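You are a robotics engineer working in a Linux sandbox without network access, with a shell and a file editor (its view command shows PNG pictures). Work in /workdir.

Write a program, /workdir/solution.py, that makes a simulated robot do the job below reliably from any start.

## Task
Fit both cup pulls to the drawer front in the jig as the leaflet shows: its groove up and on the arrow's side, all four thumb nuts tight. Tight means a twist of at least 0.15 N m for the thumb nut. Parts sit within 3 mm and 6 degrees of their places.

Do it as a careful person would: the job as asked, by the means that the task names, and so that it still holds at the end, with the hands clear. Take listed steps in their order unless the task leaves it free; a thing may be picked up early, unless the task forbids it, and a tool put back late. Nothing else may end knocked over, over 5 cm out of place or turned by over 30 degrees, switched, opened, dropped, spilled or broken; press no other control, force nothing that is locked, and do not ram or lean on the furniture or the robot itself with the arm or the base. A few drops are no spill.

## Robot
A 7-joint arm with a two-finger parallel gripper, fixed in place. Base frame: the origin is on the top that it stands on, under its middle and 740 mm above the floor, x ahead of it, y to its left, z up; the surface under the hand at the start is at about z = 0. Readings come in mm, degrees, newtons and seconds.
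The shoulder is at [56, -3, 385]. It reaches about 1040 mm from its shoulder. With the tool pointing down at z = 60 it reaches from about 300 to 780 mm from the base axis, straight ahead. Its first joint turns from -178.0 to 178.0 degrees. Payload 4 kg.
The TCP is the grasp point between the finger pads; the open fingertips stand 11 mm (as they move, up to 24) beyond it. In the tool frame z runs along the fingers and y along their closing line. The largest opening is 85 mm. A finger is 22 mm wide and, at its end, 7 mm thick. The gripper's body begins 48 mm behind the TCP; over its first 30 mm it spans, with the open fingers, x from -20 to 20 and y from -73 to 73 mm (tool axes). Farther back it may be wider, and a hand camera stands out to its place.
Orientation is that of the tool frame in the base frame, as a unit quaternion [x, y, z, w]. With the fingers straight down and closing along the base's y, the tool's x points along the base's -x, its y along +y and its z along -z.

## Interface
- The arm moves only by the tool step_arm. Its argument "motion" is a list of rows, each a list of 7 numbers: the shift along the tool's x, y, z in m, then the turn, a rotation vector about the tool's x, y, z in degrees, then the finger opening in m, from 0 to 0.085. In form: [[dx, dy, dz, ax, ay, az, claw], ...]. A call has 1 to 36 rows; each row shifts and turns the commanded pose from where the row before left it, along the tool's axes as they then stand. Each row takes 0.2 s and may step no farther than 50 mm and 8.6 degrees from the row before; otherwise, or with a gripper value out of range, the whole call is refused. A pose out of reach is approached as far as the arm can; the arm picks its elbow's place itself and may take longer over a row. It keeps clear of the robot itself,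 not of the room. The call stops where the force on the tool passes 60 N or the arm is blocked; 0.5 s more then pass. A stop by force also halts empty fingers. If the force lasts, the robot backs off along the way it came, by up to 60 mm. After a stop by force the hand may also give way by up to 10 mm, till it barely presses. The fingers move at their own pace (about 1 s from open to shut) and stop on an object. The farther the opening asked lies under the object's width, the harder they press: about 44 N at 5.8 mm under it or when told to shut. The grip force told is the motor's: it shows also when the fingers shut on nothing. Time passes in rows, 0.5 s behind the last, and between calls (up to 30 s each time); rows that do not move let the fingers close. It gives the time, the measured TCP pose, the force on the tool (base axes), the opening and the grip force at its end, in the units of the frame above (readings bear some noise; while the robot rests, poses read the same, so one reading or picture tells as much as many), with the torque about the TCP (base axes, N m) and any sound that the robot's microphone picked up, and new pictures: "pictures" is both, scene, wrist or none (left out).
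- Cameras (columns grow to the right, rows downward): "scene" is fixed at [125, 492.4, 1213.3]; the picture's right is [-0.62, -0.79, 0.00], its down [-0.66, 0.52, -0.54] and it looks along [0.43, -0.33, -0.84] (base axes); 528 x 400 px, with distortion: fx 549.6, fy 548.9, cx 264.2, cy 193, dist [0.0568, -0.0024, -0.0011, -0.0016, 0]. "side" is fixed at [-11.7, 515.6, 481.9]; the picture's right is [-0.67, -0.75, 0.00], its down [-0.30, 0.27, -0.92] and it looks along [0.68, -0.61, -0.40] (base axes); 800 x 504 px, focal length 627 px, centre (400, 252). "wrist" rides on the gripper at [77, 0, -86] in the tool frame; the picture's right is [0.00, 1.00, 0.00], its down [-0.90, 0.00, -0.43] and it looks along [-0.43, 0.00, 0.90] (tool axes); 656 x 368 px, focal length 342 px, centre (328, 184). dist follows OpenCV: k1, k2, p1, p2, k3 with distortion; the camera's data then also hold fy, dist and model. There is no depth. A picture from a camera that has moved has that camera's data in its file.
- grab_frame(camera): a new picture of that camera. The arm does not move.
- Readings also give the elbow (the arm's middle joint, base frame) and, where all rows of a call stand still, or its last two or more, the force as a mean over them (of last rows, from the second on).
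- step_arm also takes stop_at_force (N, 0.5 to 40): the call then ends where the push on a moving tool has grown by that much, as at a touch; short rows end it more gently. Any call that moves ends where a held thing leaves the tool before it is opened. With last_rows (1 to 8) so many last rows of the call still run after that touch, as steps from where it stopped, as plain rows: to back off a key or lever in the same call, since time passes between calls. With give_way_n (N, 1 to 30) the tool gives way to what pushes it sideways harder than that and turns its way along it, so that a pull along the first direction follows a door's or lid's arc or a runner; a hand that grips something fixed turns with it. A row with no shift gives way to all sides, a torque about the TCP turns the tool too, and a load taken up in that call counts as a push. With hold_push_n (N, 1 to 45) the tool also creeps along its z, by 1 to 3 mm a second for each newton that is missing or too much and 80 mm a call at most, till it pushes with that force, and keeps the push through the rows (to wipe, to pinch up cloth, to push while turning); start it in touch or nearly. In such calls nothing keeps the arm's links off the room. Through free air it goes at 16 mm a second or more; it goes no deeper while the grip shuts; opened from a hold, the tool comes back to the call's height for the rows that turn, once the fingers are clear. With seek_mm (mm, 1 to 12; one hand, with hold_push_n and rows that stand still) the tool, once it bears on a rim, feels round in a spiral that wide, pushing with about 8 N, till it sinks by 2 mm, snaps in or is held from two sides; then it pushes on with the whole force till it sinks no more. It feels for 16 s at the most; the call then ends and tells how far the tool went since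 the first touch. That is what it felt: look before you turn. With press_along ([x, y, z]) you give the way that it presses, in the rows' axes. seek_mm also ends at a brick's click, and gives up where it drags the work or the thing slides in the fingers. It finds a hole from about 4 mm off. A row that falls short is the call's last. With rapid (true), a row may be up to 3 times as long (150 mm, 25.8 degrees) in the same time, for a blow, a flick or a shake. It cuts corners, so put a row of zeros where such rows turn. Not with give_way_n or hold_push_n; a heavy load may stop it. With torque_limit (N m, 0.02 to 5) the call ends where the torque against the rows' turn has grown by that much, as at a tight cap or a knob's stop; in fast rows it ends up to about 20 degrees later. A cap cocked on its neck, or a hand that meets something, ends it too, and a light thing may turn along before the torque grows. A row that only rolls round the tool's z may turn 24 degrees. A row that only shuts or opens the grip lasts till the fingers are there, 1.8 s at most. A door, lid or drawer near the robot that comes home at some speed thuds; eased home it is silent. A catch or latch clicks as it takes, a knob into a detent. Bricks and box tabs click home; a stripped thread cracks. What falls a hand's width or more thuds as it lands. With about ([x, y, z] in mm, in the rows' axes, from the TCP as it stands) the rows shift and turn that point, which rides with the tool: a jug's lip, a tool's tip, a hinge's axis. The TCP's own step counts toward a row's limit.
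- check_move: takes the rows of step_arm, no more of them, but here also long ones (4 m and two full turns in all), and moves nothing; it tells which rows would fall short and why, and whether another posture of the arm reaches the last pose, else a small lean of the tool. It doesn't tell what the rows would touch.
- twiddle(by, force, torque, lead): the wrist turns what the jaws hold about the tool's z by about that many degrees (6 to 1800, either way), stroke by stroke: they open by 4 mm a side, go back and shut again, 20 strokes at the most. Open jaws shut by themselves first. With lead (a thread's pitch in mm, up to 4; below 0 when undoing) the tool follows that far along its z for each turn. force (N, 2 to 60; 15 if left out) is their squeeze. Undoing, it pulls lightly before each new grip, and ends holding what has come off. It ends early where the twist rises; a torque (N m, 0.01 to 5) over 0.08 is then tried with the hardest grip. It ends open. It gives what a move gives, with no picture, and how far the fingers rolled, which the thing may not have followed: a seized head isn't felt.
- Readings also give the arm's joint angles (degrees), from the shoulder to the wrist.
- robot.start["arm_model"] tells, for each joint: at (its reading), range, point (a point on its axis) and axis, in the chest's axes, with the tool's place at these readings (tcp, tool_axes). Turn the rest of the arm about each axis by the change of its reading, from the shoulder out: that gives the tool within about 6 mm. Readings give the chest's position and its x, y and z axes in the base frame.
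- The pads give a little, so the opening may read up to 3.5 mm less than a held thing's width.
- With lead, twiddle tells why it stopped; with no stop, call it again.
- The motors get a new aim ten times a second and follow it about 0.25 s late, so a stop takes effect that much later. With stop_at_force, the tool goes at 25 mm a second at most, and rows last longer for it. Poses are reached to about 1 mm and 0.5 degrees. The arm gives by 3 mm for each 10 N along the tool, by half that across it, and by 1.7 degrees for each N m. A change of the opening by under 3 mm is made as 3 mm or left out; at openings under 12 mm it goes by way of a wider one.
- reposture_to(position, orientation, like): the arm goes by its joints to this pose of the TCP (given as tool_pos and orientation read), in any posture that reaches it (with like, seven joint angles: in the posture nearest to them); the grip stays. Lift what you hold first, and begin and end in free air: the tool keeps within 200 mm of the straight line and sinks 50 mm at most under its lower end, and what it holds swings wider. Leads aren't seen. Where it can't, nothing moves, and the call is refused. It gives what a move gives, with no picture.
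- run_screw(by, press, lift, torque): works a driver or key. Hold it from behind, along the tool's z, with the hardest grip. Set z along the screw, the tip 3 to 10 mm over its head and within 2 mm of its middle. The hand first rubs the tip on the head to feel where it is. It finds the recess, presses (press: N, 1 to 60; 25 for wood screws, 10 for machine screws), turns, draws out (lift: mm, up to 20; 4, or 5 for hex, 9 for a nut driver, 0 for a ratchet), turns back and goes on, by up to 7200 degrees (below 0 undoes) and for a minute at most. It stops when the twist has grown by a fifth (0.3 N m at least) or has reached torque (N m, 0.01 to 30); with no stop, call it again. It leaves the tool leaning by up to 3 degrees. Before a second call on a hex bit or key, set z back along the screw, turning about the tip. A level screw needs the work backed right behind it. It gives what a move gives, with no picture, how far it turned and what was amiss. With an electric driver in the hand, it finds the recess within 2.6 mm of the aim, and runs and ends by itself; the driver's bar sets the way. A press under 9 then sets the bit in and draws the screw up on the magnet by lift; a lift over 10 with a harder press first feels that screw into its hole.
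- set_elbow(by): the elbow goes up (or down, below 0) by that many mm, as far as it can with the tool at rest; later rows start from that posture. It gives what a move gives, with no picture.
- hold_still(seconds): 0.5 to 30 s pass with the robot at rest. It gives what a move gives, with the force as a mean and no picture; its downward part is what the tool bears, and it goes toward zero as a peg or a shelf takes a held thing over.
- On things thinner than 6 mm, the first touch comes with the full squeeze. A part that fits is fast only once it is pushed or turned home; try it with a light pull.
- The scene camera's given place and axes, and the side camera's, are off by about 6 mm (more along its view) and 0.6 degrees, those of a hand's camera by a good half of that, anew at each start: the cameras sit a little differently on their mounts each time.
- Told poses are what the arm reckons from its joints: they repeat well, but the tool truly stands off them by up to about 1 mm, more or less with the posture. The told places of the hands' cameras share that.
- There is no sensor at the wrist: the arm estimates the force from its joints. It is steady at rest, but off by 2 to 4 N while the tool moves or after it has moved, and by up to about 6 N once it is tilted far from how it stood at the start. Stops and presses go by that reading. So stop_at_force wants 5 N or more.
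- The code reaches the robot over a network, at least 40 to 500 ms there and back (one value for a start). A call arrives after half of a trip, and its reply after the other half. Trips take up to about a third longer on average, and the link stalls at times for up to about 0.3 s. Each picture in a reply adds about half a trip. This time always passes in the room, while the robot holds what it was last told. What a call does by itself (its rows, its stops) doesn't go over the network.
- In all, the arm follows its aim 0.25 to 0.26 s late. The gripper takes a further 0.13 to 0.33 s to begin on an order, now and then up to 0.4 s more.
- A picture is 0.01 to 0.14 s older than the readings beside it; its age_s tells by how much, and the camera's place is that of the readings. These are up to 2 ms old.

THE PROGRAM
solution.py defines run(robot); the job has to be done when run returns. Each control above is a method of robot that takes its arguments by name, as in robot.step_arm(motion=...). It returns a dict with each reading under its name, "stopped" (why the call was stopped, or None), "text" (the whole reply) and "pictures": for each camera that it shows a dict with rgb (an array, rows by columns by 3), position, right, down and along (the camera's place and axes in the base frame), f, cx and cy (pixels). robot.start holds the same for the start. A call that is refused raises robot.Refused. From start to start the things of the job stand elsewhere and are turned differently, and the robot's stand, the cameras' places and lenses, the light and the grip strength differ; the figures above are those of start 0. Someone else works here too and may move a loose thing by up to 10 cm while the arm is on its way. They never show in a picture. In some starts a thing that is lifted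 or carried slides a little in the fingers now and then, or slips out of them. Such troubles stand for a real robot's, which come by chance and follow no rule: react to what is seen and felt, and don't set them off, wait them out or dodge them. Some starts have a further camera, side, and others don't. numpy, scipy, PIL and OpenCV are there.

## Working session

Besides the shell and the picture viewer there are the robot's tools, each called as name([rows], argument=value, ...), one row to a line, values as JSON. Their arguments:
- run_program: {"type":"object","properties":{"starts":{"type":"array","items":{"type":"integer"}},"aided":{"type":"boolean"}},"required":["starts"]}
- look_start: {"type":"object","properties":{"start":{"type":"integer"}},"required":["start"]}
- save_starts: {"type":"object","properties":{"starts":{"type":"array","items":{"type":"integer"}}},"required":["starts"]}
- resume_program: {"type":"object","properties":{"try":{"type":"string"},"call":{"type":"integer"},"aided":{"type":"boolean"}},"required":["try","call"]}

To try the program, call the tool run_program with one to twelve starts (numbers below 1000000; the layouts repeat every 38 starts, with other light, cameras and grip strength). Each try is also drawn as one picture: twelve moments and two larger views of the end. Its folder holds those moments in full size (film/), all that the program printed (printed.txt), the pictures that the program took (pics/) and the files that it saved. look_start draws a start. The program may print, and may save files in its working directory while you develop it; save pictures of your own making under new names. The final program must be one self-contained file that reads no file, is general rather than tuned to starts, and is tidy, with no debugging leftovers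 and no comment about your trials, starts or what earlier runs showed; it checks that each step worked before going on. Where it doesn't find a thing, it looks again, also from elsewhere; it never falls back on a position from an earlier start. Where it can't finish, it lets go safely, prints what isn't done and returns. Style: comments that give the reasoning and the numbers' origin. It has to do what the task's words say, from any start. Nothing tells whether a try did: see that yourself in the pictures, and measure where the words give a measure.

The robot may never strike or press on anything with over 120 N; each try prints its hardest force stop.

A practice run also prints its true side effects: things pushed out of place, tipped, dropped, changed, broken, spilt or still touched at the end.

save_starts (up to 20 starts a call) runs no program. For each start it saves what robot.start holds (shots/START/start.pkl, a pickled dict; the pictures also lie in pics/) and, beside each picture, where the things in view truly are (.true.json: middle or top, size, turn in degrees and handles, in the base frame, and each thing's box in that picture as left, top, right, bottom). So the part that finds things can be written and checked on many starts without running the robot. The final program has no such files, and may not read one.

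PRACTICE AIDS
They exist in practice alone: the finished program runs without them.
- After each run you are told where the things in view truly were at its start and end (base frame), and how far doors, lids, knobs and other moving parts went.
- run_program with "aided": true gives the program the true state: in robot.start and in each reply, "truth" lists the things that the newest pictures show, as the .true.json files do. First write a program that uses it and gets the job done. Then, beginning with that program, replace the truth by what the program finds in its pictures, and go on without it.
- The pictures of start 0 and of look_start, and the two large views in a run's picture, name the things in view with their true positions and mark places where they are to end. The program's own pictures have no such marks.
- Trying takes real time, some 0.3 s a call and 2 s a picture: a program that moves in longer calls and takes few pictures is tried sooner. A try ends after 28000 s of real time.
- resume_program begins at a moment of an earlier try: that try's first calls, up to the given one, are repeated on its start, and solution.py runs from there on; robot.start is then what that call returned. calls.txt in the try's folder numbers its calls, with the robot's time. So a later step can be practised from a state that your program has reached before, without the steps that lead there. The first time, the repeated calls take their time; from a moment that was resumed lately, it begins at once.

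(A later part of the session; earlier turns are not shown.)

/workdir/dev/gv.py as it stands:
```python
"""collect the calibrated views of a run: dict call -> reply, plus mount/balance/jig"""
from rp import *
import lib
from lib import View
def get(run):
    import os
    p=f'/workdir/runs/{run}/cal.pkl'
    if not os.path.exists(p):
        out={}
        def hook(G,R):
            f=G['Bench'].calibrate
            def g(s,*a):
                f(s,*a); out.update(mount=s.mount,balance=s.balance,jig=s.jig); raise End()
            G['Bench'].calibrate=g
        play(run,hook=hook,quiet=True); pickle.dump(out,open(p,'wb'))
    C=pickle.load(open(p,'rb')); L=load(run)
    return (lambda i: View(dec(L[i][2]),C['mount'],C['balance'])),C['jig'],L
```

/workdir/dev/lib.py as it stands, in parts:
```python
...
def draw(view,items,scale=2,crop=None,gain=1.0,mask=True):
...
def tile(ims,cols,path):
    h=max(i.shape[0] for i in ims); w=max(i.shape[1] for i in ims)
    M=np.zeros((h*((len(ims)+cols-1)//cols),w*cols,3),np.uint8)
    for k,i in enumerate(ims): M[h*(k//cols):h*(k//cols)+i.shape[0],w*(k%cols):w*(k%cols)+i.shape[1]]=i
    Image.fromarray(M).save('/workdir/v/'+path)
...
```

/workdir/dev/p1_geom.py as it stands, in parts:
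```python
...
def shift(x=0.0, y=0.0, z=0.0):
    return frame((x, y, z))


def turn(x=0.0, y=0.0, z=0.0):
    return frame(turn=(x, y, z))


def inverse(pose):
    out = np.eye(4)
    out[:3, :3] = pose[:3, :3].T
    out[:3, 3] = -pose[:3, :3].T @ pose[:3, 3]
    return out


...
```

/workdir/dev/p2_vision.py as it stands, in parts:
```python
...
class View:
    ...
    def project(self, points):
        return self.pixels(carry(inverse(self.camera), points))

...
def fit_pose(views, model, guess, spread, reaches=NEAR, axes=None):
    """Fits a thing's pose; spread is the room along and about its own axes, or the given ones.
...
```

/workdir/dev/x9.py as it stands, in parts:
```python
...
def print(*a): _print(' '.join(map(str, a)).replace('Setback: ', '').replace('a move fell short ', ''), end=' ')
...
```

run_program(starts=[17,1,4], aided=true)

```text
start 17: the program ran to its end; ended at 285 s after 105 calls; force stops 0; side effects: none; picture: runs/030_start17/film.png
truly, at the start (base frame, mm): drawer front middle [650.0, -193.0, 27.0], turned -180.0 degrees; copper cup pull middle [915.0, -140.0, 41.0], turned -180.0 degrees; copper cup pull middle [915.0, -25.0, 41.0], turned -180.0 degrees; thick washer middle [415.0, -160.0, 19.0], turned -180.0 degrees; thick washer middle [355.0, -160.0, 19.0], turned -180.0 degrees; thick washer middle [415.0, -105.0, 19.0], turned -180.0 degrees; thick washer middle [355.0, -105.0, 19.0], turned -180.0 degrees; thumb nut middle [415.0, -35.0, 16.0], turned 180.0 degrees; thumb nut middle [355.0, -35.0, 16.0], turned 180.0 degrees; thumb nut middle [399.0, 36.0, 16.0], turned -154.0 degrees; thumb nut middle [342.0, 23.0, 16.0], turned -19.0 degrees; pull jig middle [650.0, -90.0, 32.0], turned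 -180.0 degrees; drawer project board middle [650.0, -70.0, 19.0], turned -180.0 degrees
truly, at the end (base frame, mm): drawer front middle [649.0, -91.0, 63.0], turned -180.0 degrees; copper cup pull middle [725.0, -90.0, 57.0], turned 180.0 degrees; copper cup pull middle [575.0, -91.0, 57.0], turned -180.0 degrees; thick washer middle [415.0, -160.0, 19.0], turned 180.0 degrees; thick washer middle [355.0, -160.0, 19.0], turned 180.0 degrees; thick washer middle [415.0, -105.0, 19.0], turned 180.0 degrees; thick washer middle [355.0, -105.0, 19.0], turned 180.0 degrees; thumb nut middle [415.0, -35.0, 16.0], turned 180.0 degrees; thumb nut middle [355.0, -35.0, 16.0], turned 180.0 degrees; thumb nut middle [399.0, 36.0, 16.0], turned -154.0 degrees; thumb nut middle [342.0, 23.0, 16.0], turned -19.0 degrees; pull jig middle [650.0, -90.0, 32.0], turned 180.0 degrees; drawer project board middle [650.0, -70.0, 19.0], turned 180.0 degrees
the way to the drawer front at +0 mm along the jig is barred. Done.

start 1: the program ran to its end; ended at 411 s after 115 calls; force stops 0; side effects: none; picture: runs/030_start1/film.png
truly, at the start (base frame, mm): drawer front middle [650.0, -93.0, 27.0], turned -180.0 degrees; copper cup pull middle [915.0, -40.0, 41.0], turned -180.0 degrees; copper cup pull middle [915.0, 75.0, 41.0], turned -180.0 degrees; thick washer middle [415.0, -60.0, 19.0], turned -180.0 degrees; thick washer middle [355.0, -60.0, 19.0], turned -180.0 degrees; thick washer middle [415.0, -5.0, 19.0], turned -180.0 degrees; thick washer middle [355.0, -5.0, 19.0], turned -180.0 degrees; thumb nut middle [415.0, 65.0, 16.0], turned 180.0 degrees; thumb nut middle [355.0, 65.0, 16.0], turned 180.0 degrees; thumb nut middle [398.0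, 141.0, 16.0], turned -94.0 degrees; thumb nut middle [355.0, 125.0, 16.0], turned 180.0 degrees; drawer leaflet middle [688.0, -314.0, 133.0], turned 178.0 degrees
truly, at the end (base frame, mm): drawer front middle [655.0, -36.0, 38.0], turned 180.0 degrees; copper cup pull middle [726.0, 10.0, 57.0], turned -180.0 degrees; copper cup pull middle [574.0, 10.0, 57.0], turned -180.0 degrees; thick washer middle [415.0, -60.0, 19.0], turned 180.0 degrees; thick washer middle [355.0, -60.0, 19.0], turned 180.0 degrees; thick washer middle [415.0, -5.0, 19.0], turned 180.0 degrees; thick washer middle [355.0, -5.0, 19.0], turned 180.0 degrees; thumb nut middle [415.0, 65.0, 16.0], turned 180.0 degrees; thumb nut middle [355.0, 65.0, 16.0], turned 180.0 degrees; thumb nut middle [398.0, 141.0, 16.0], turned -94.0 degrees; thumb nut middle [355.0, 125.0, 16.0], turned 180.0 degrees
(DROP ront). no loose drawer front can be found and taken. no loose drawer front can be found and taken. Stopped: 3 tries have failed. Not done: 1 x drawer front to fit, 4 x washer to fit, 4 x thumb nut to fit, 4 x thumb nut to tighten.

start 4: the program ran to its end; ended at 450 s after 130 calls; force stops 0; side effects: none; picture: runs/030_start4/film.png
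truly, at the start (base frame, mm): drawer front middle [600.0, -193.0, 27.0], turned -180.0 degrees; copper cup pull middle [865.0, -140.0, 41.0], turned -180.0 degrees; copper cup pull middle [865.0, -25.0, 41.0], turned -180.0 degrees; thick washer middle [365.0, -160.0, 19.0], turned -180.0 degrees; thick washer middle [305.0, -160.0, 19.0], turned -180.0 degrees; thick washer middle [365.0, -105.0, 19.0], turned -180.0 degrees; thick washer middle [305.0, -105.0, 19.0], turned -180.0 degrees; thumb nut middle [365.0, -35.0, 16.0], turned 180.0 degrees; thumb nut middle [305.0, -35.0, 16.0], turned 180.0 degrees; thumb nut middle [365.0, 25.0, 16.0], turned 180.0 degrees; thumb nut middle [305.0, 25.0, 16.0], turned 180.0 degrees; drawer leaflet middle [596.0, -410.0, 133.0], turned 162.0 degrees
truly, at the end (base frame, mm): drawer front middle [602.0, -90.0, 63.0], turned -180.0 degrees; copper cup pull middle [676.0, -90.0, 57.0], turned 180.0 degrees; copper cup pull middle [526.0, -90.0, 57.0], turned -180.0 degrees; thick washer middle [365.0, -160.0, 19.0], turned 180.0 degrees; thick washer middle [305.0, -160.0, 19.0], turned 180.0 degrees; thick washer middle [365.0, -105.0, 19.0], turned 180.0 degrees; thick washer middle [305.0, -105.0, 19.0], turned 180.0 degrees; thumb nut middle [365.0, -35.0, 16.0], turned 180.0 degrees; thumb nut middle [305.0, -35.0, 16.0], turned 180.0 degrees; thumb nut middle [365.0, 25.0, 16.0], turned 180.0 degrees; thumb nut middle [305.0, 25.0, 16.0], turned 180.0 degrees; pull jig middle [600.0, -90.0, 32.0], turned -180.0 degrees; drawer project board middle [600.0, -70.0, 19.0], turned -180.0 degrees
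(DROP ront). solution.py:1935: UserWarning: Gimbal lock detected. Setting third angle to zero since it is not possible to uniquely determine all angles.
  out = f(self, *a, **k); after(self, a, out, pre); return out
reposture_to was refused (it found no way there; nothing moved). Done.
```

```bash
cd /workdir/runs; for s in 17 1 4; do echo == $s; cat 030_start$s/trace.txt; done
```

```text
== 17
#9 jig (649.7 -90.0 0.2|-0.1 0.0 -0.0) mount (-1.2 -4.0 -3.6|0.0 -0.1 0.2)
#13 survey [2, 1, 4, 4] 2
#15 measure pull (914.7 -140.3 39.9|-0.1 0.0 1.2) true 915 -140 41 y-180 t0
#19  took lean 30 roll -9 w 42.0 cost 0
#23  seat (-0.1 0.3 -0.3|-0.0 0.0 -0.0)
#28  in (0.3 -0.6 1.2|-0.2 0.1 0.2)
#33 measure pull (724.8 -90.8 54.7|0.0 0.4 -1.8) true 726 -90 57 y-180 t0
#33  sits False (0.1 -0.6 0.1|0.2 0.4 -1.8)
#37  took lean 0 roll -8 w 41.5 cost 0
#39  SLID (-0.4 0.1 1.8|0.0 -0.4 0.2)
#41  seat (-0.1 -0.1 -0.1|0.1 0.0 -0.0)
#44  in (0.0 -0.3 1.4|-0.0 -0.5 0.1)
#49 measure pull (724.7 -89.9 54.8|-0.0 0.3 -1.4) true 726 -90 57 y180 t0
#49  sits True (0.0 0.3 0.1|0.1 0.3 -1.4)
#51 measure pull (914.8 -25.1 39.5|-0.3 -0.1 -0.1) true 915 -25 41 y-180 t0
#55  took lean 25 roll -1 w 42.0 cost 0
#59  seat (0.2 -0.0 -0.2|0.0 -0.0 -0.0)
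#74  rub False
#74  in (-0.2 -0.7 1.5|-0.0 -0.4 -0.1)
#79 measure pull (574.5 -90.7 54.7|0.2 -0.5 -0.2) true 574 -90 57 y-180 t0
#79  sits True (-0.2 -0.9 0.0|0.3 -0.5 -0.2)
#81 measure front (649.9 -193.2 35.0|-0.1 -0.1 -0.4) true 650 -193 27 y180 t0
#85  took lean 0 roll -18 w 58.0 cost 0
#88  seat (0.0 -0.3 0.0|0.4 -0.0 0.0)
#90 SETBACK the way to the drawer front at +0 mm along the jig is barred
#101 jig (649.7 -90.0 0.2|-0.1 0.0 -0.0)
#103 measure front (648.7 -91.3 71.1|-0.1 -0.1 -0.1) true 649 -91 63 y-180 t0
#103  sits True (-1.1 -1.2 0.4|0.0 -0.1 -0.1)
== 1
#9 jig (650.2 10.2 0.5|0.1 0.0 -0.0) mount (2.3 0.9 1.7|0.1 -0.2 0.0)
#13 survey [2, 1, 4, 4] 2
#15 measure pull (915.2 -40.0 39.7|0.4 -0.5 0.0) true 915 -40 41 y-180 t0
#19  took lean 25 roll -3 w 41.6 cost 0
#23  seat (-0.1 0.1 -0.0|0.0 0.0 -0.0)
#27  in (0.8 0.1 1.1|0.2 -0.1 0.2)
#32 measure pull (725.5 10.1 55.1|0.1 0.6 -0.0) true 726 10 57 y-180 t0
#32  sits True (0.2 -0.2 0.1|0.0 0.5 -0.0)
#34 measure pull (915.1 75.4 39.9|0.2 -0.4 -0.4) true 915 75 41 y180 t0
#38  took lean 30 roll 5 w 42.1 cost 0
#42  seat (0.2 0.2 0.0|-0.0 -0.0 -0.0)
#59  rub True
#60  in (-0.9 -0.3 0.5|0.0 -0.0 -0.1)
#65 measure pull (574.8 9.8 54.8|0.1 -0.5 0.1) true 574 10 57 y-180 t0
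#65  sits True (-0.5 -0.3 -0.2|0.1 -0.5 0.1)
#67 measure front (650.4 -93.1 35.6|0.0 -0.1 -0.2) true 650 -93 27 y180 t0
#71  took lean 0 roll -9 w 58.0 cost 0
#75 SETBACK a move fell short (DROP ront)
#77 jig (650.4 11.9 0.5|-0.0 0.0 -0.0)
#83 measure front None hint (651.1 10.2 38.5|0.0 0.0 0.0)
#97 SETBACK no loose drawer front can be found and taken
#99 jig (650.4 11.9 0.5|-0.0 0.0 -0.0)
#113 SETBACK no loose drawer front can be found and taken
#113 SETBACK 3 tries have failed
== 4
#9 jig (600.2 -89.7 -0.3|-0.1 0.0 -0.0) mount (-4.5 2.6 0.0|0.1 0.0 0.1)
#13 survey [2, 1, 2, 4] 2
#15 measure pull (865.0 -140.1 37.8|0.1 -0.5 -0.6) true 865 -140 41 y-180 t0
#19  took lean 20 roll -10 w 41.5 cost 0
#23  seat (-0.2 -0.1 -0.1|0.0 0.0 -0.0)
#27  in (0.4 -0.2 0.3|0.2 0.1 -0.0)
#32 measure pull (675.1 -89.4 54.2|0.1 0.4 -0.8) true 676 -90 57 y180 t0
#32  sits True (-0.1 0.4 0.1|0.1 0.4 -0.8)
#34 measure pull (865.3 -24.7 38.3|0.0 -0.3 -0.8) true 865 -25 41 y180 t0
#38  took lean 20 roll -2 w 41.5 cost 0
#42  seat (-0.0 -0.3 0.2|-0.0 -0.0 -0.0)
#45  in (-0.0 -0.5 0.1|0.2 -0.1 -0.0)
#50 measure pull (525.5 -90.0 54.7|0.3 0.4 -0.3) true 526 -90 57 y-180 t0
#50  sits True (0.3 -0.3 0.5|0.4 0.4 -0.3)
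#52 measure front (599.8 -193.4 34.8|0.0 0.0 -0.3) true 600 -193 27 y-180 t0
#56  took lean 0 roll -19 w 58.0 cost 0
#60 SETBACK a move fell short (DROP ront)
#62 jig (600.2 -89.7 -0.3|-0.1 0.0 -0.0)
#68 measure front None hint (600.2 -89.5 37.7|0.0 0.0 0.0)
#70 measure front (600.1 -167.9 18.4|-0.5 0.1 -179.9) true 600 -168 27 y180 t180
#70  plan ('park', '(-0.0 112.0 12.1|0.0 0.0 180.0)')
#74  took lean 0 roll -17 w 58.0 cost 50
#82 measure front (601.1 22.1 8.9|-0.1 0.1 -179.9) true 601 22 17 y180 t180
#82  plan ('park', '(-110.1 112.0 162.0|90.0 90.0 0.0)')
#86  took lean 45 roll 3 w 58.0 cost 60
#91 measure front (491.3 22.9 158.9|-70.3 89.8 -160.3) true 491 15 178 y160 t90
#96  took lean 45 roll -86 w 58.0 cost 60
#100 SETBACK reposture_to was refused (it found no way there; nothing moved)
#108 jig (600.2 -89.7 -0.3|-0.1 0.0 -0.0)
#110 measure pull (675.2 -89.4 54.0|0.1 0.4 -1.0) true 676 -90 57 y180 t0
#110  sits True (-0.0 0.5 -0.2|0.2 0.4 -1.0)
#112 measure pull (525.3 -89.8 54.0|0.5 0.5 -0.1) true 526 -90 57 y-180 t0
#112  sits True (0.1 -0.1 -0.2|0.5 0.5 -0.1)
#114 measure front (601.3 22.2 24.5|0.1 0.1 -0.2) true 601 22 17 y-180 t0
#118  took lean 0 roll 2 w 58.0 cost 0
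#121  seat (0.2 0.1 0.0|0.2 -0.0 0.0)
#123  in (1.2 0.1 0.2|0.1 -0.1 0.0)
#128 measure front (601.5 -89.4 70.5|0.0 0.0 -0.4) true 602 -90 63 y-180 t0
#128  sits True (1.3 0.3 0.3|0.1 0.0 -0.4)
```

View /workdir/runs/030_start4/film.png

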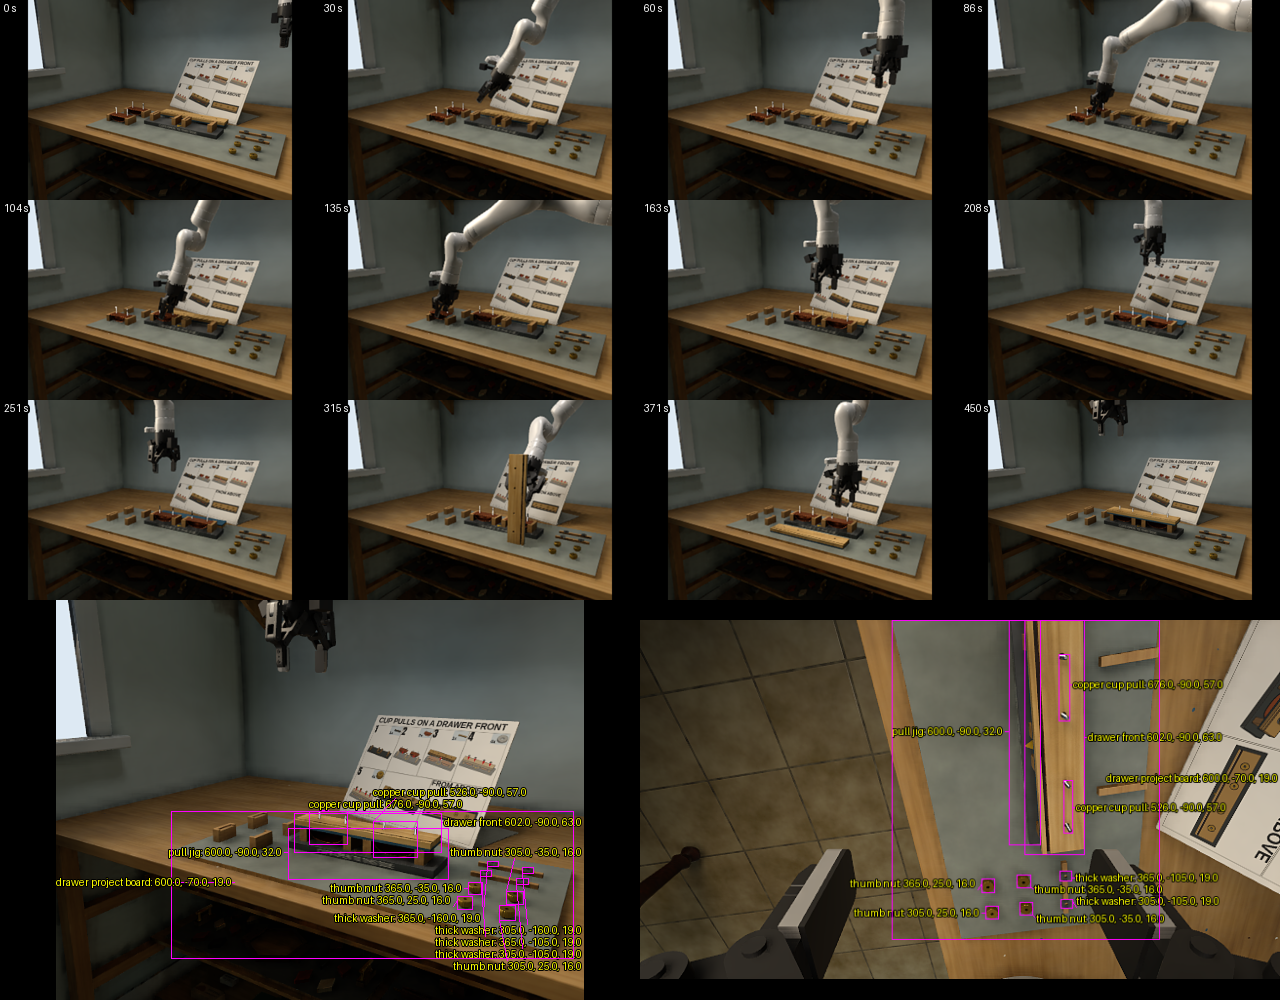

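View /workdir/runs/030_start1/film.png

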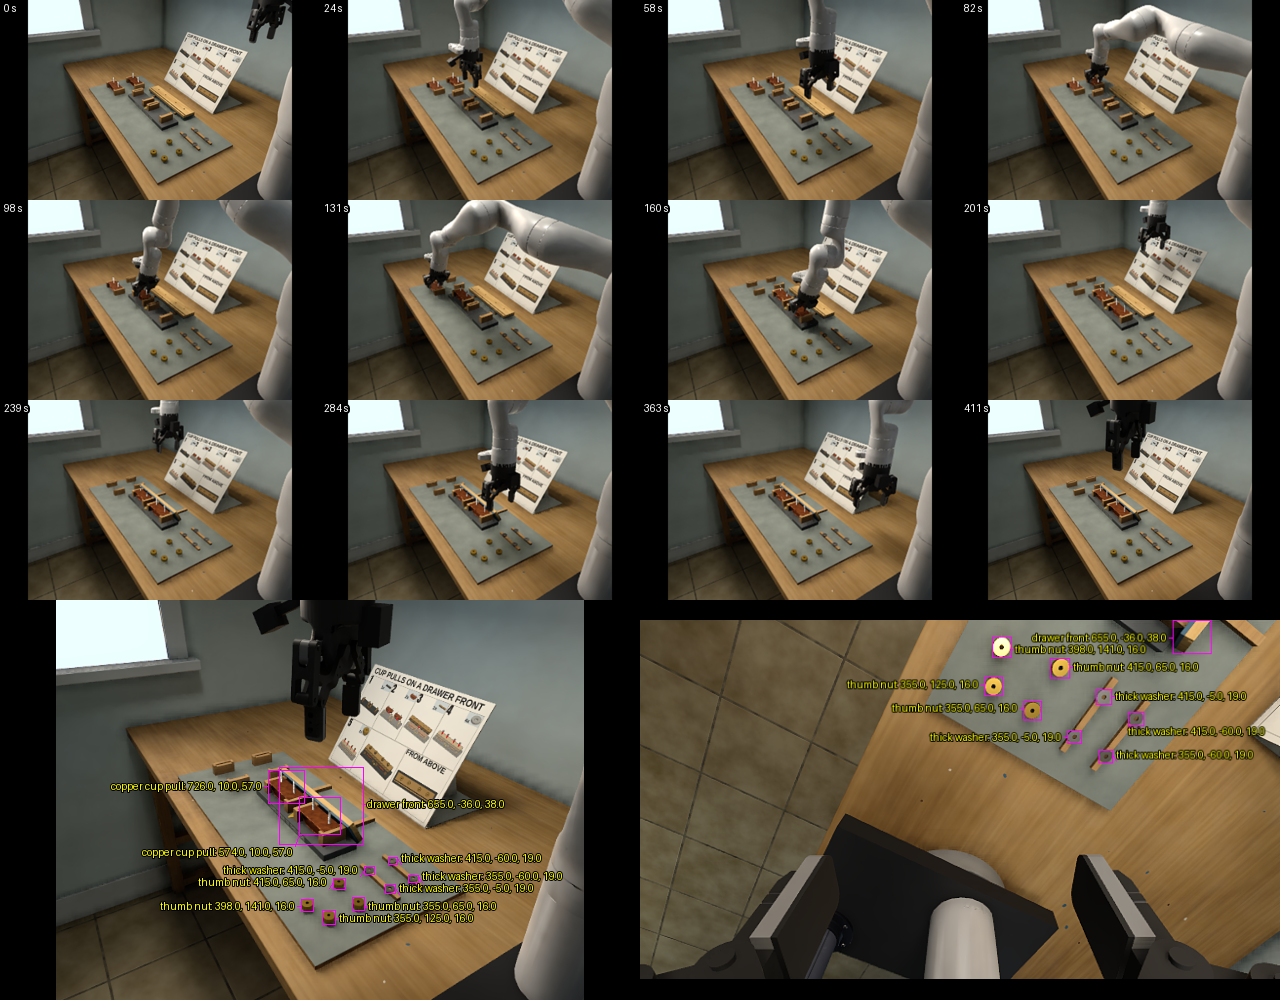

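```bash
cd /workdir/runs; for d in 02[3-9]_* 030_*; do [ -f $d/trace.txt ] && grep -A1 "measure pull" $d/trace.txt | grep -B1 " sits" | grep -v '^--' | paste - - | sed -E 's/.*true ([0-9-]+) ([0-9-]+) ([0-9]+) y[-0-9]+ (t[0-9]+).*sits/\3 \4/' | sed "s/^/$d /"; done | awk '{print}' | tr '(|)' '   ' | awk '{r=$10<0?-$10:$10; p=$9<0?-$9:$9; if ($4=="False"||r>1.0||p>0.8) print; n++} END{print n}'; cd ../dev; cat mv.py; cat t24.py
```

```text
024_start17 57 t0 True  0.4 0.5 -0.1 0.2 -0.2 -1.4 
024_start17 57 t0 True  0.3 -0.0 -0.3 0.2 -0.2 -1.1 
024_start18 57 t0 True  -0.0 0.6 0.3 -0.0 -0.9 -1.0 
024_start34 57 t0 True  0.0 0.1 -0.5 0.7 -0.1 -1.4 
025_start35 57 t0 True  -0.4 0.6 -0.1 0.2 -1.0 -0.5 
025_start35 57 t0 True  -0.3 -0.6 -0.4 0.2 -1.0 -0.3 
025_start42 57 t0 True  -0.1 0.4 -0.1 0.4 -0.9 0.0 
025_start45 57 t0 True  -0.3 -0.5 0.0 0.3 -1.2 -0.5 
025_start46 57 t0 True  0.1 -0.0 0.2 0.1 -0.5 -1.4 
025_start46 57 t0 True  0.2 -0.1 0.1 -0.3 -0.2 -1.5 
025_start48 57 t0 True  0.1 0.5 0.5 0.1 -0.3 -1.3 
025_start49 57 t0 True  0.3 0.2 -0.4 -0.1 0.1 -1.5 
025_start55 57 t0 True  -0.2 0.3 -0.2 0.1 -1.0 -0.6 
025_start55 57 t0 True  0.6 0.9 0.1 0.1 -0.0 -1.1 
029_start17 57 t0 True  0.1 0.1 0.1 0.6 0.3 -1.4 
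030_start17 57 t0 False  0.1 -0.6 0.1 0.2 0.4 -1.8 
030_start17 57 t0 True  0.0 0.3 0.1 0.1 0.3 -1.4 
65
"""python mv.py RUN kind x,y,z,yaw,pitch,roll i j k ... : overlay & fit shares"""
import gv
from lib import *
run,kn,p=sys.argv[1:4]; idx=list(map(int,sys.argv[4:])); kind=[k for k in KINDS if kn in k.name][0]
x,y,z,a,b,c=map(float,p.split(',')); P=flat(x,y,z,a)@turn(y=b)@turn(x=c)
V,jig,L=gv.get(run); ims=[]; vs=[]
half={'pull':95,'front':300}.get(kn,45)
def F(q): return '(%.1f %.1f %.1f|%.1f %.1f %.1f)' % (*q[:3, 3], *Rotation.from_matrix(q[:3, :3]).as_euler('ZYX', degrees=True))
for i in idx:
    if not L[i][2].get('pictures'): continue
    v=V(i); vs.append(v); q,share,count=fit_pose([v],kind.edges,P,(3,3,4,5,5,3),FAR[1:])
    print(i,F(q),'%.2f'%share,count,'colour',kind.has_colour(v,P),'found',[F(f) for f in kind.find(v,jig[2,3])])
    u,w=v.project(P[:3,3]).astype(int); ims.append(draw(v,[(P,kind.edges)],240/half,(max(u-half,0),max(w-half,0),u+half,w+half),1.2,mask=False))
for a,b in zip(vs,vs[1:]):
    q,share,count=fit_pose([a,b],kind.edges,P,(3,3,4,5,5,3),FAR[1:]); print('pair',F(q),'%.2f'%share,count)
tile(ims,min(len(ims),4),'a.png')
import gv,time
from lib import *
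def F(q): return '(%.1f %.1f %.1f|%.1f %.1f %.1f)' % (*q[:3, 3], *Rotation.from_matrix(q[:3, :3]).as_euler('ZYX', degrees=True))
ims=[]
for run,k in (('029_start17',69),('029_start1',61),('029_start4',62)):
    V,jig,L=gv.get(run); vs=[]
    for i in range(k+3,k+9):
        if not L[i][2].get('pictures'): continue
        v=V(i); t=time.time(); f=FRONTS.find(v,jig[2,3]); print(run,i,[F(p) for p in f],'%.1fs'%(time.time()-t))
        if f: vs.append(v); P=f[0]
    q,sh,c=fit_pose(vs[:2],front_edges,P,(3,3,4,5,5,3),FAR[1:]); print(' pair',F(q),sh,c)
    col=colours_at(vs[0],carry(q,box(range(-90,90,30),(10,),(-16,)))); print(' hues',np.median(hues(col),1))
    ims.append(draw(vs[0],[(q,front_edges)],1.3,(220,0,600,368),mask=False))
tile(ims,3,'a.png')
```

```bash
cd /workdir/dev; cat > /tmp/v.py <<'E'
import gv
from lib import *
ims=[]
for run,idx in (('030_start1',range(76,98)),):
    V,jig,L=gv.get(run)
    for i in idx:
        if not L[i][2].get('pictures'): continue
        v=V(i); print(i,(inverse(jig)@v.camera)[:3,3])
        im=draw(v,[],0.6,mask=False); cv2.putText(im,str(i),(3,15),0,0.5,(255,255,0)); ims.append(im)
    print([t for t in L[83][2]['truth'] if 'front' in t['name']])
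tile(ims,4,'a.png')
E
PYTHONPATH=.:$PYTHONPATH python /tmp/v.py; grep -n "front\|SETBACK" ../runs/024_start34/trace.txt | head -20
```

```text
76 [-22.12   1.19 217.8 ]
77 [178.07   0.75 217.98]
78 [ 114.06 -114.78  349.66]
79 [111.15 116.12 350.49]
80 [-135.16 -142.36  410.19]
83 [  26.49 -104.74  335.58]
84 [264.6   20.51 280.46]
85 [181.97  24.92 265.08]
86 [  1.2   26.48 264.15]
87 [-173.28   29.28  264.18]
88 [-265.   -143.09  263.83]
89 [ -91.17 -129.79  264.31]
90 [  89.75 -124.02  264.79]
91 [ 225.48 -114.01  276.66]
92 [ 301.95 -104.25  276.62]
93 [279.78 120.03 271.74]
94 [225.4  138.81 277.06]
95 [ 89.07 152.23 265.08]
96 [-92.95 160.9  264.59]
97 [-269.77  178.81  264.54]
[{'name': 'drawer front', 'centre': [655.0, -36.0, 38.0], 'size': [300.0, 58.0, 16.0], 'yaw': 180.0, 'tilt': 61, 'foot_top_z': [9.0, 68.0]}]
5:#22 SETBACK a move fell short (DROP pull)
17:#57 SETBACK a move fell short (DROP pull)
20:#63 SETBACK the pull isn't seen where it was
29:#88 measure front (599.1 -143.6 34.8|0.2 -0.0 -0.3) true 599 -143 27 y-180 t0
31:#96 SETBACK a move fell short (DROP ront)
33:#104 measure front None hint (601.8 -54.6 38.1|0.0 0.0 0.0)
34:#118 SETBACK no loose drawer front can be found and taken
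36:#134 SETBACK no loose drawer front can be found and taken
38:#150 SETBACK no loose drawer front can be found and taken
40:#166 SETBACK no loose drawer front can be found and taken
42:#182 SETBACK no loose drawer front can be found and taken
43:#182 SETBACK 6 tries have failed
```

View /workdir/v/a.png

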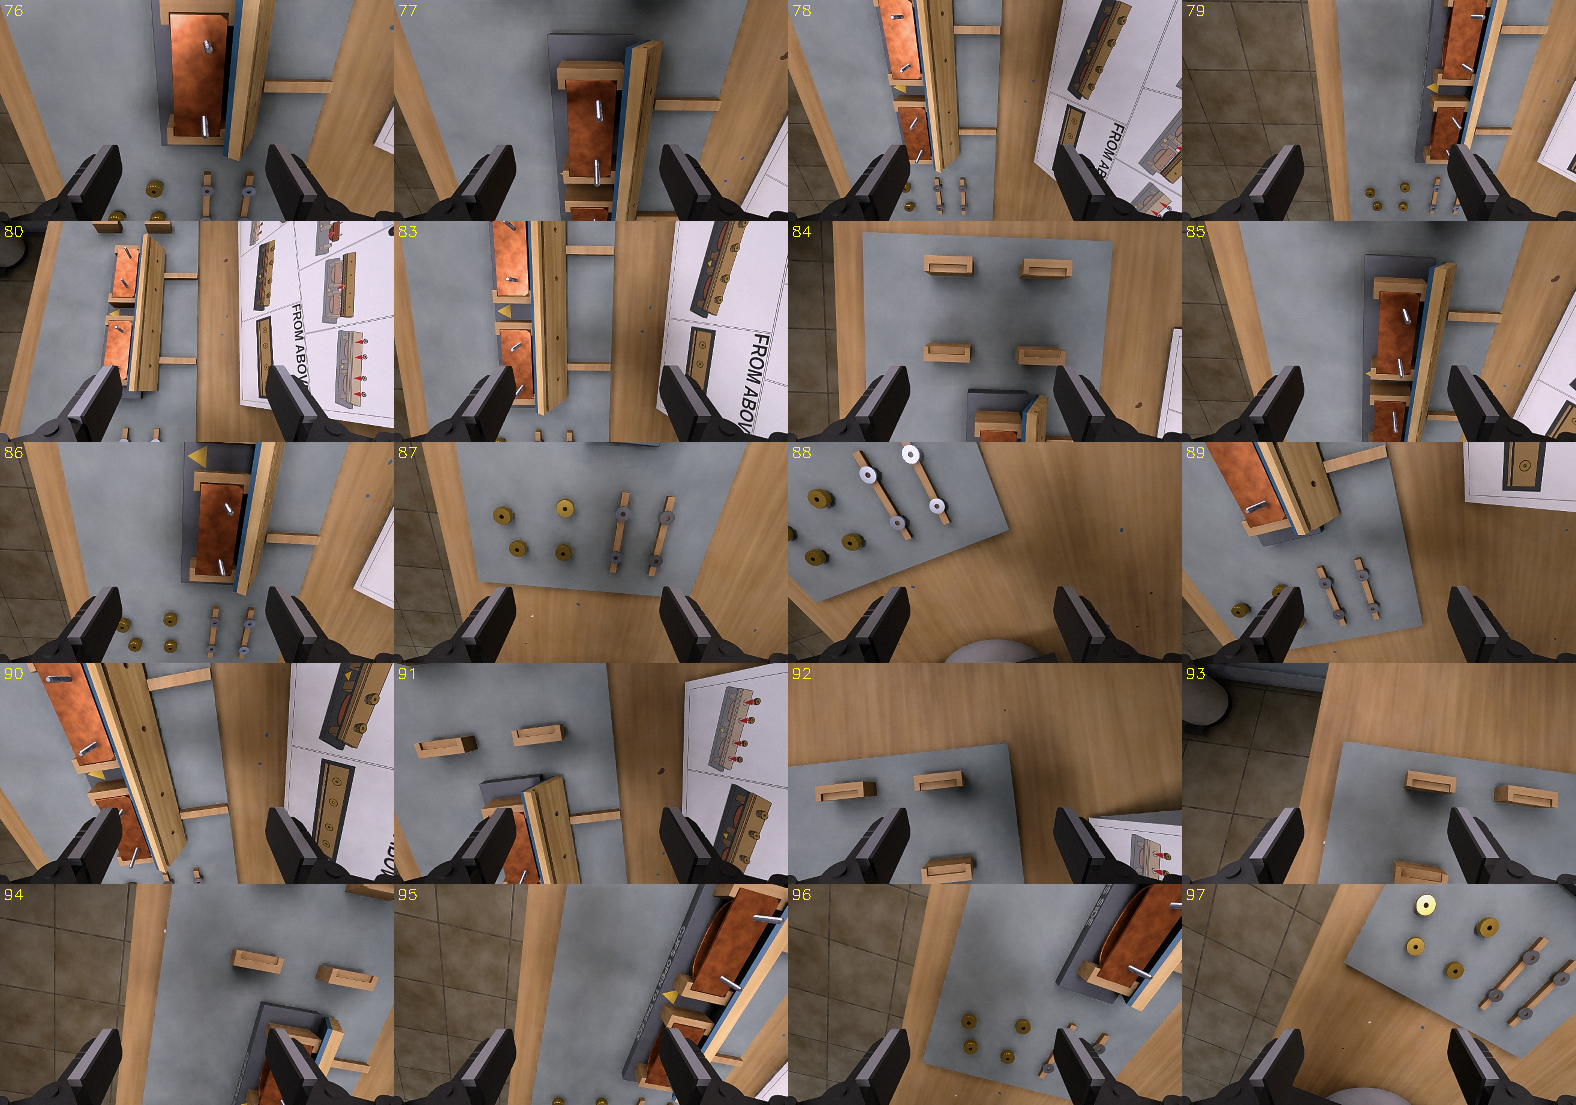

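```bash
cd /workdir/dev; cat > /tmp/v.py <<'E'
import gv
from lib import *
def F(q): return '(%.1f %.1f %.1f|%.1f %.1f %.1f)' % (*q[:3, 3], *Rotation.from_matrix(q[:3, :3]).as_euler('ZYX', degrees=True))
ims=[]
for run,idx in (('030_start1',(78,80,83,90)),('024_start34',(99,101,104,111))):
    V,jig,L=gv.get(run)
    for i in idx:
        if not L[i][2].get('pictures'): print('none',i); continue
        v=V(i); t=[t for t in L[i][2]['truth'] if 'front' in t['name']][0]
        P=shift(*t['centre'])@turn(z=t['yaw']-180)@turn(x=t['tilt'])@shift(z=8)
        q,sh,c=fit_pose([v],front_edges,P,(5,3,6,5,1,2))
        print(i,(inverse(jig)@v.camera)[:3,3],F(inverse(jig)@P),F(inverse(jig)@q),sh,c)
        u,w=v.project(P[:3,3]).astype(int); u=max(u,90)
        for it in ([],[(q,front_edges)]):
            im=draw(v,it,1.2,(u-80,0,u+80,368),mask=False); cv2.putText(im,str(i),(3,15),0,0.5,(255,255,0)); ims.append(im)
tile(ims,8,'a.png')
E
PYTHONPATH=.:$PYTHONPATH python /tmp/v.py
```

```text
78 [ 114.06 -114.78  349.66] (4.7 -53.2 41.4|-0.1 -0.0 61.0) (4.8 -53.1 42.4|-0.1 -0.1 61.5) 0.950920245398773 310
80 [-135.16 -142.36  410.19] (4.7 -53.2 41.4|-0.1 -0.0 61.0) (4.6 -53.6 42.7|0.0 0.0 61.6) 0.9565217391304348 352
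83 [  26.49 -104.74  335.58] (4.7 -53.2 41.4|-0.1 -0.0 61.0) (4.5 -53.1 42.2|-0.1 0.0 61.4) 0.9623824451410659 307
90 [  89.75 -124.02  264.79] (4.7 -53.2 41.4|-0.1 -0.0 61.0) (4.7 -53.0 41.9|-0.1 -0.0 61.2) 0.9207920792079208 279
99 [ 103.29 -141.59  349.43] (-0.3 -52.9 41.7|0.1 0.0 62.0) (0.1 -53.5 42.0|-0.3 0.1 62.2) 0.9635258358662614 317
101 [-147.61 -139.46  412.4 ] (-0.3 -52.9 41.7|0.1 0.0 62.0) (-0.1 -53.7 42.9|-0.2 0.2 62.5) 0.9656160458452722 337
104 [  17.46 -120.89  335.43] (-0.3 -52.9 41.7|0.1 0.0 62.0) (-0.1 -53.4 42.1|-0.3 0.0 62.2) 0.9628482972136223 311
111 [  88.53 -135.03  263.59] (-0.3 -52.9 41.7|0.1 0.0 62.0) (-0.3 -53.4 41.9|-0.3 0.1 62.0) 0.9351851851851852 303
```

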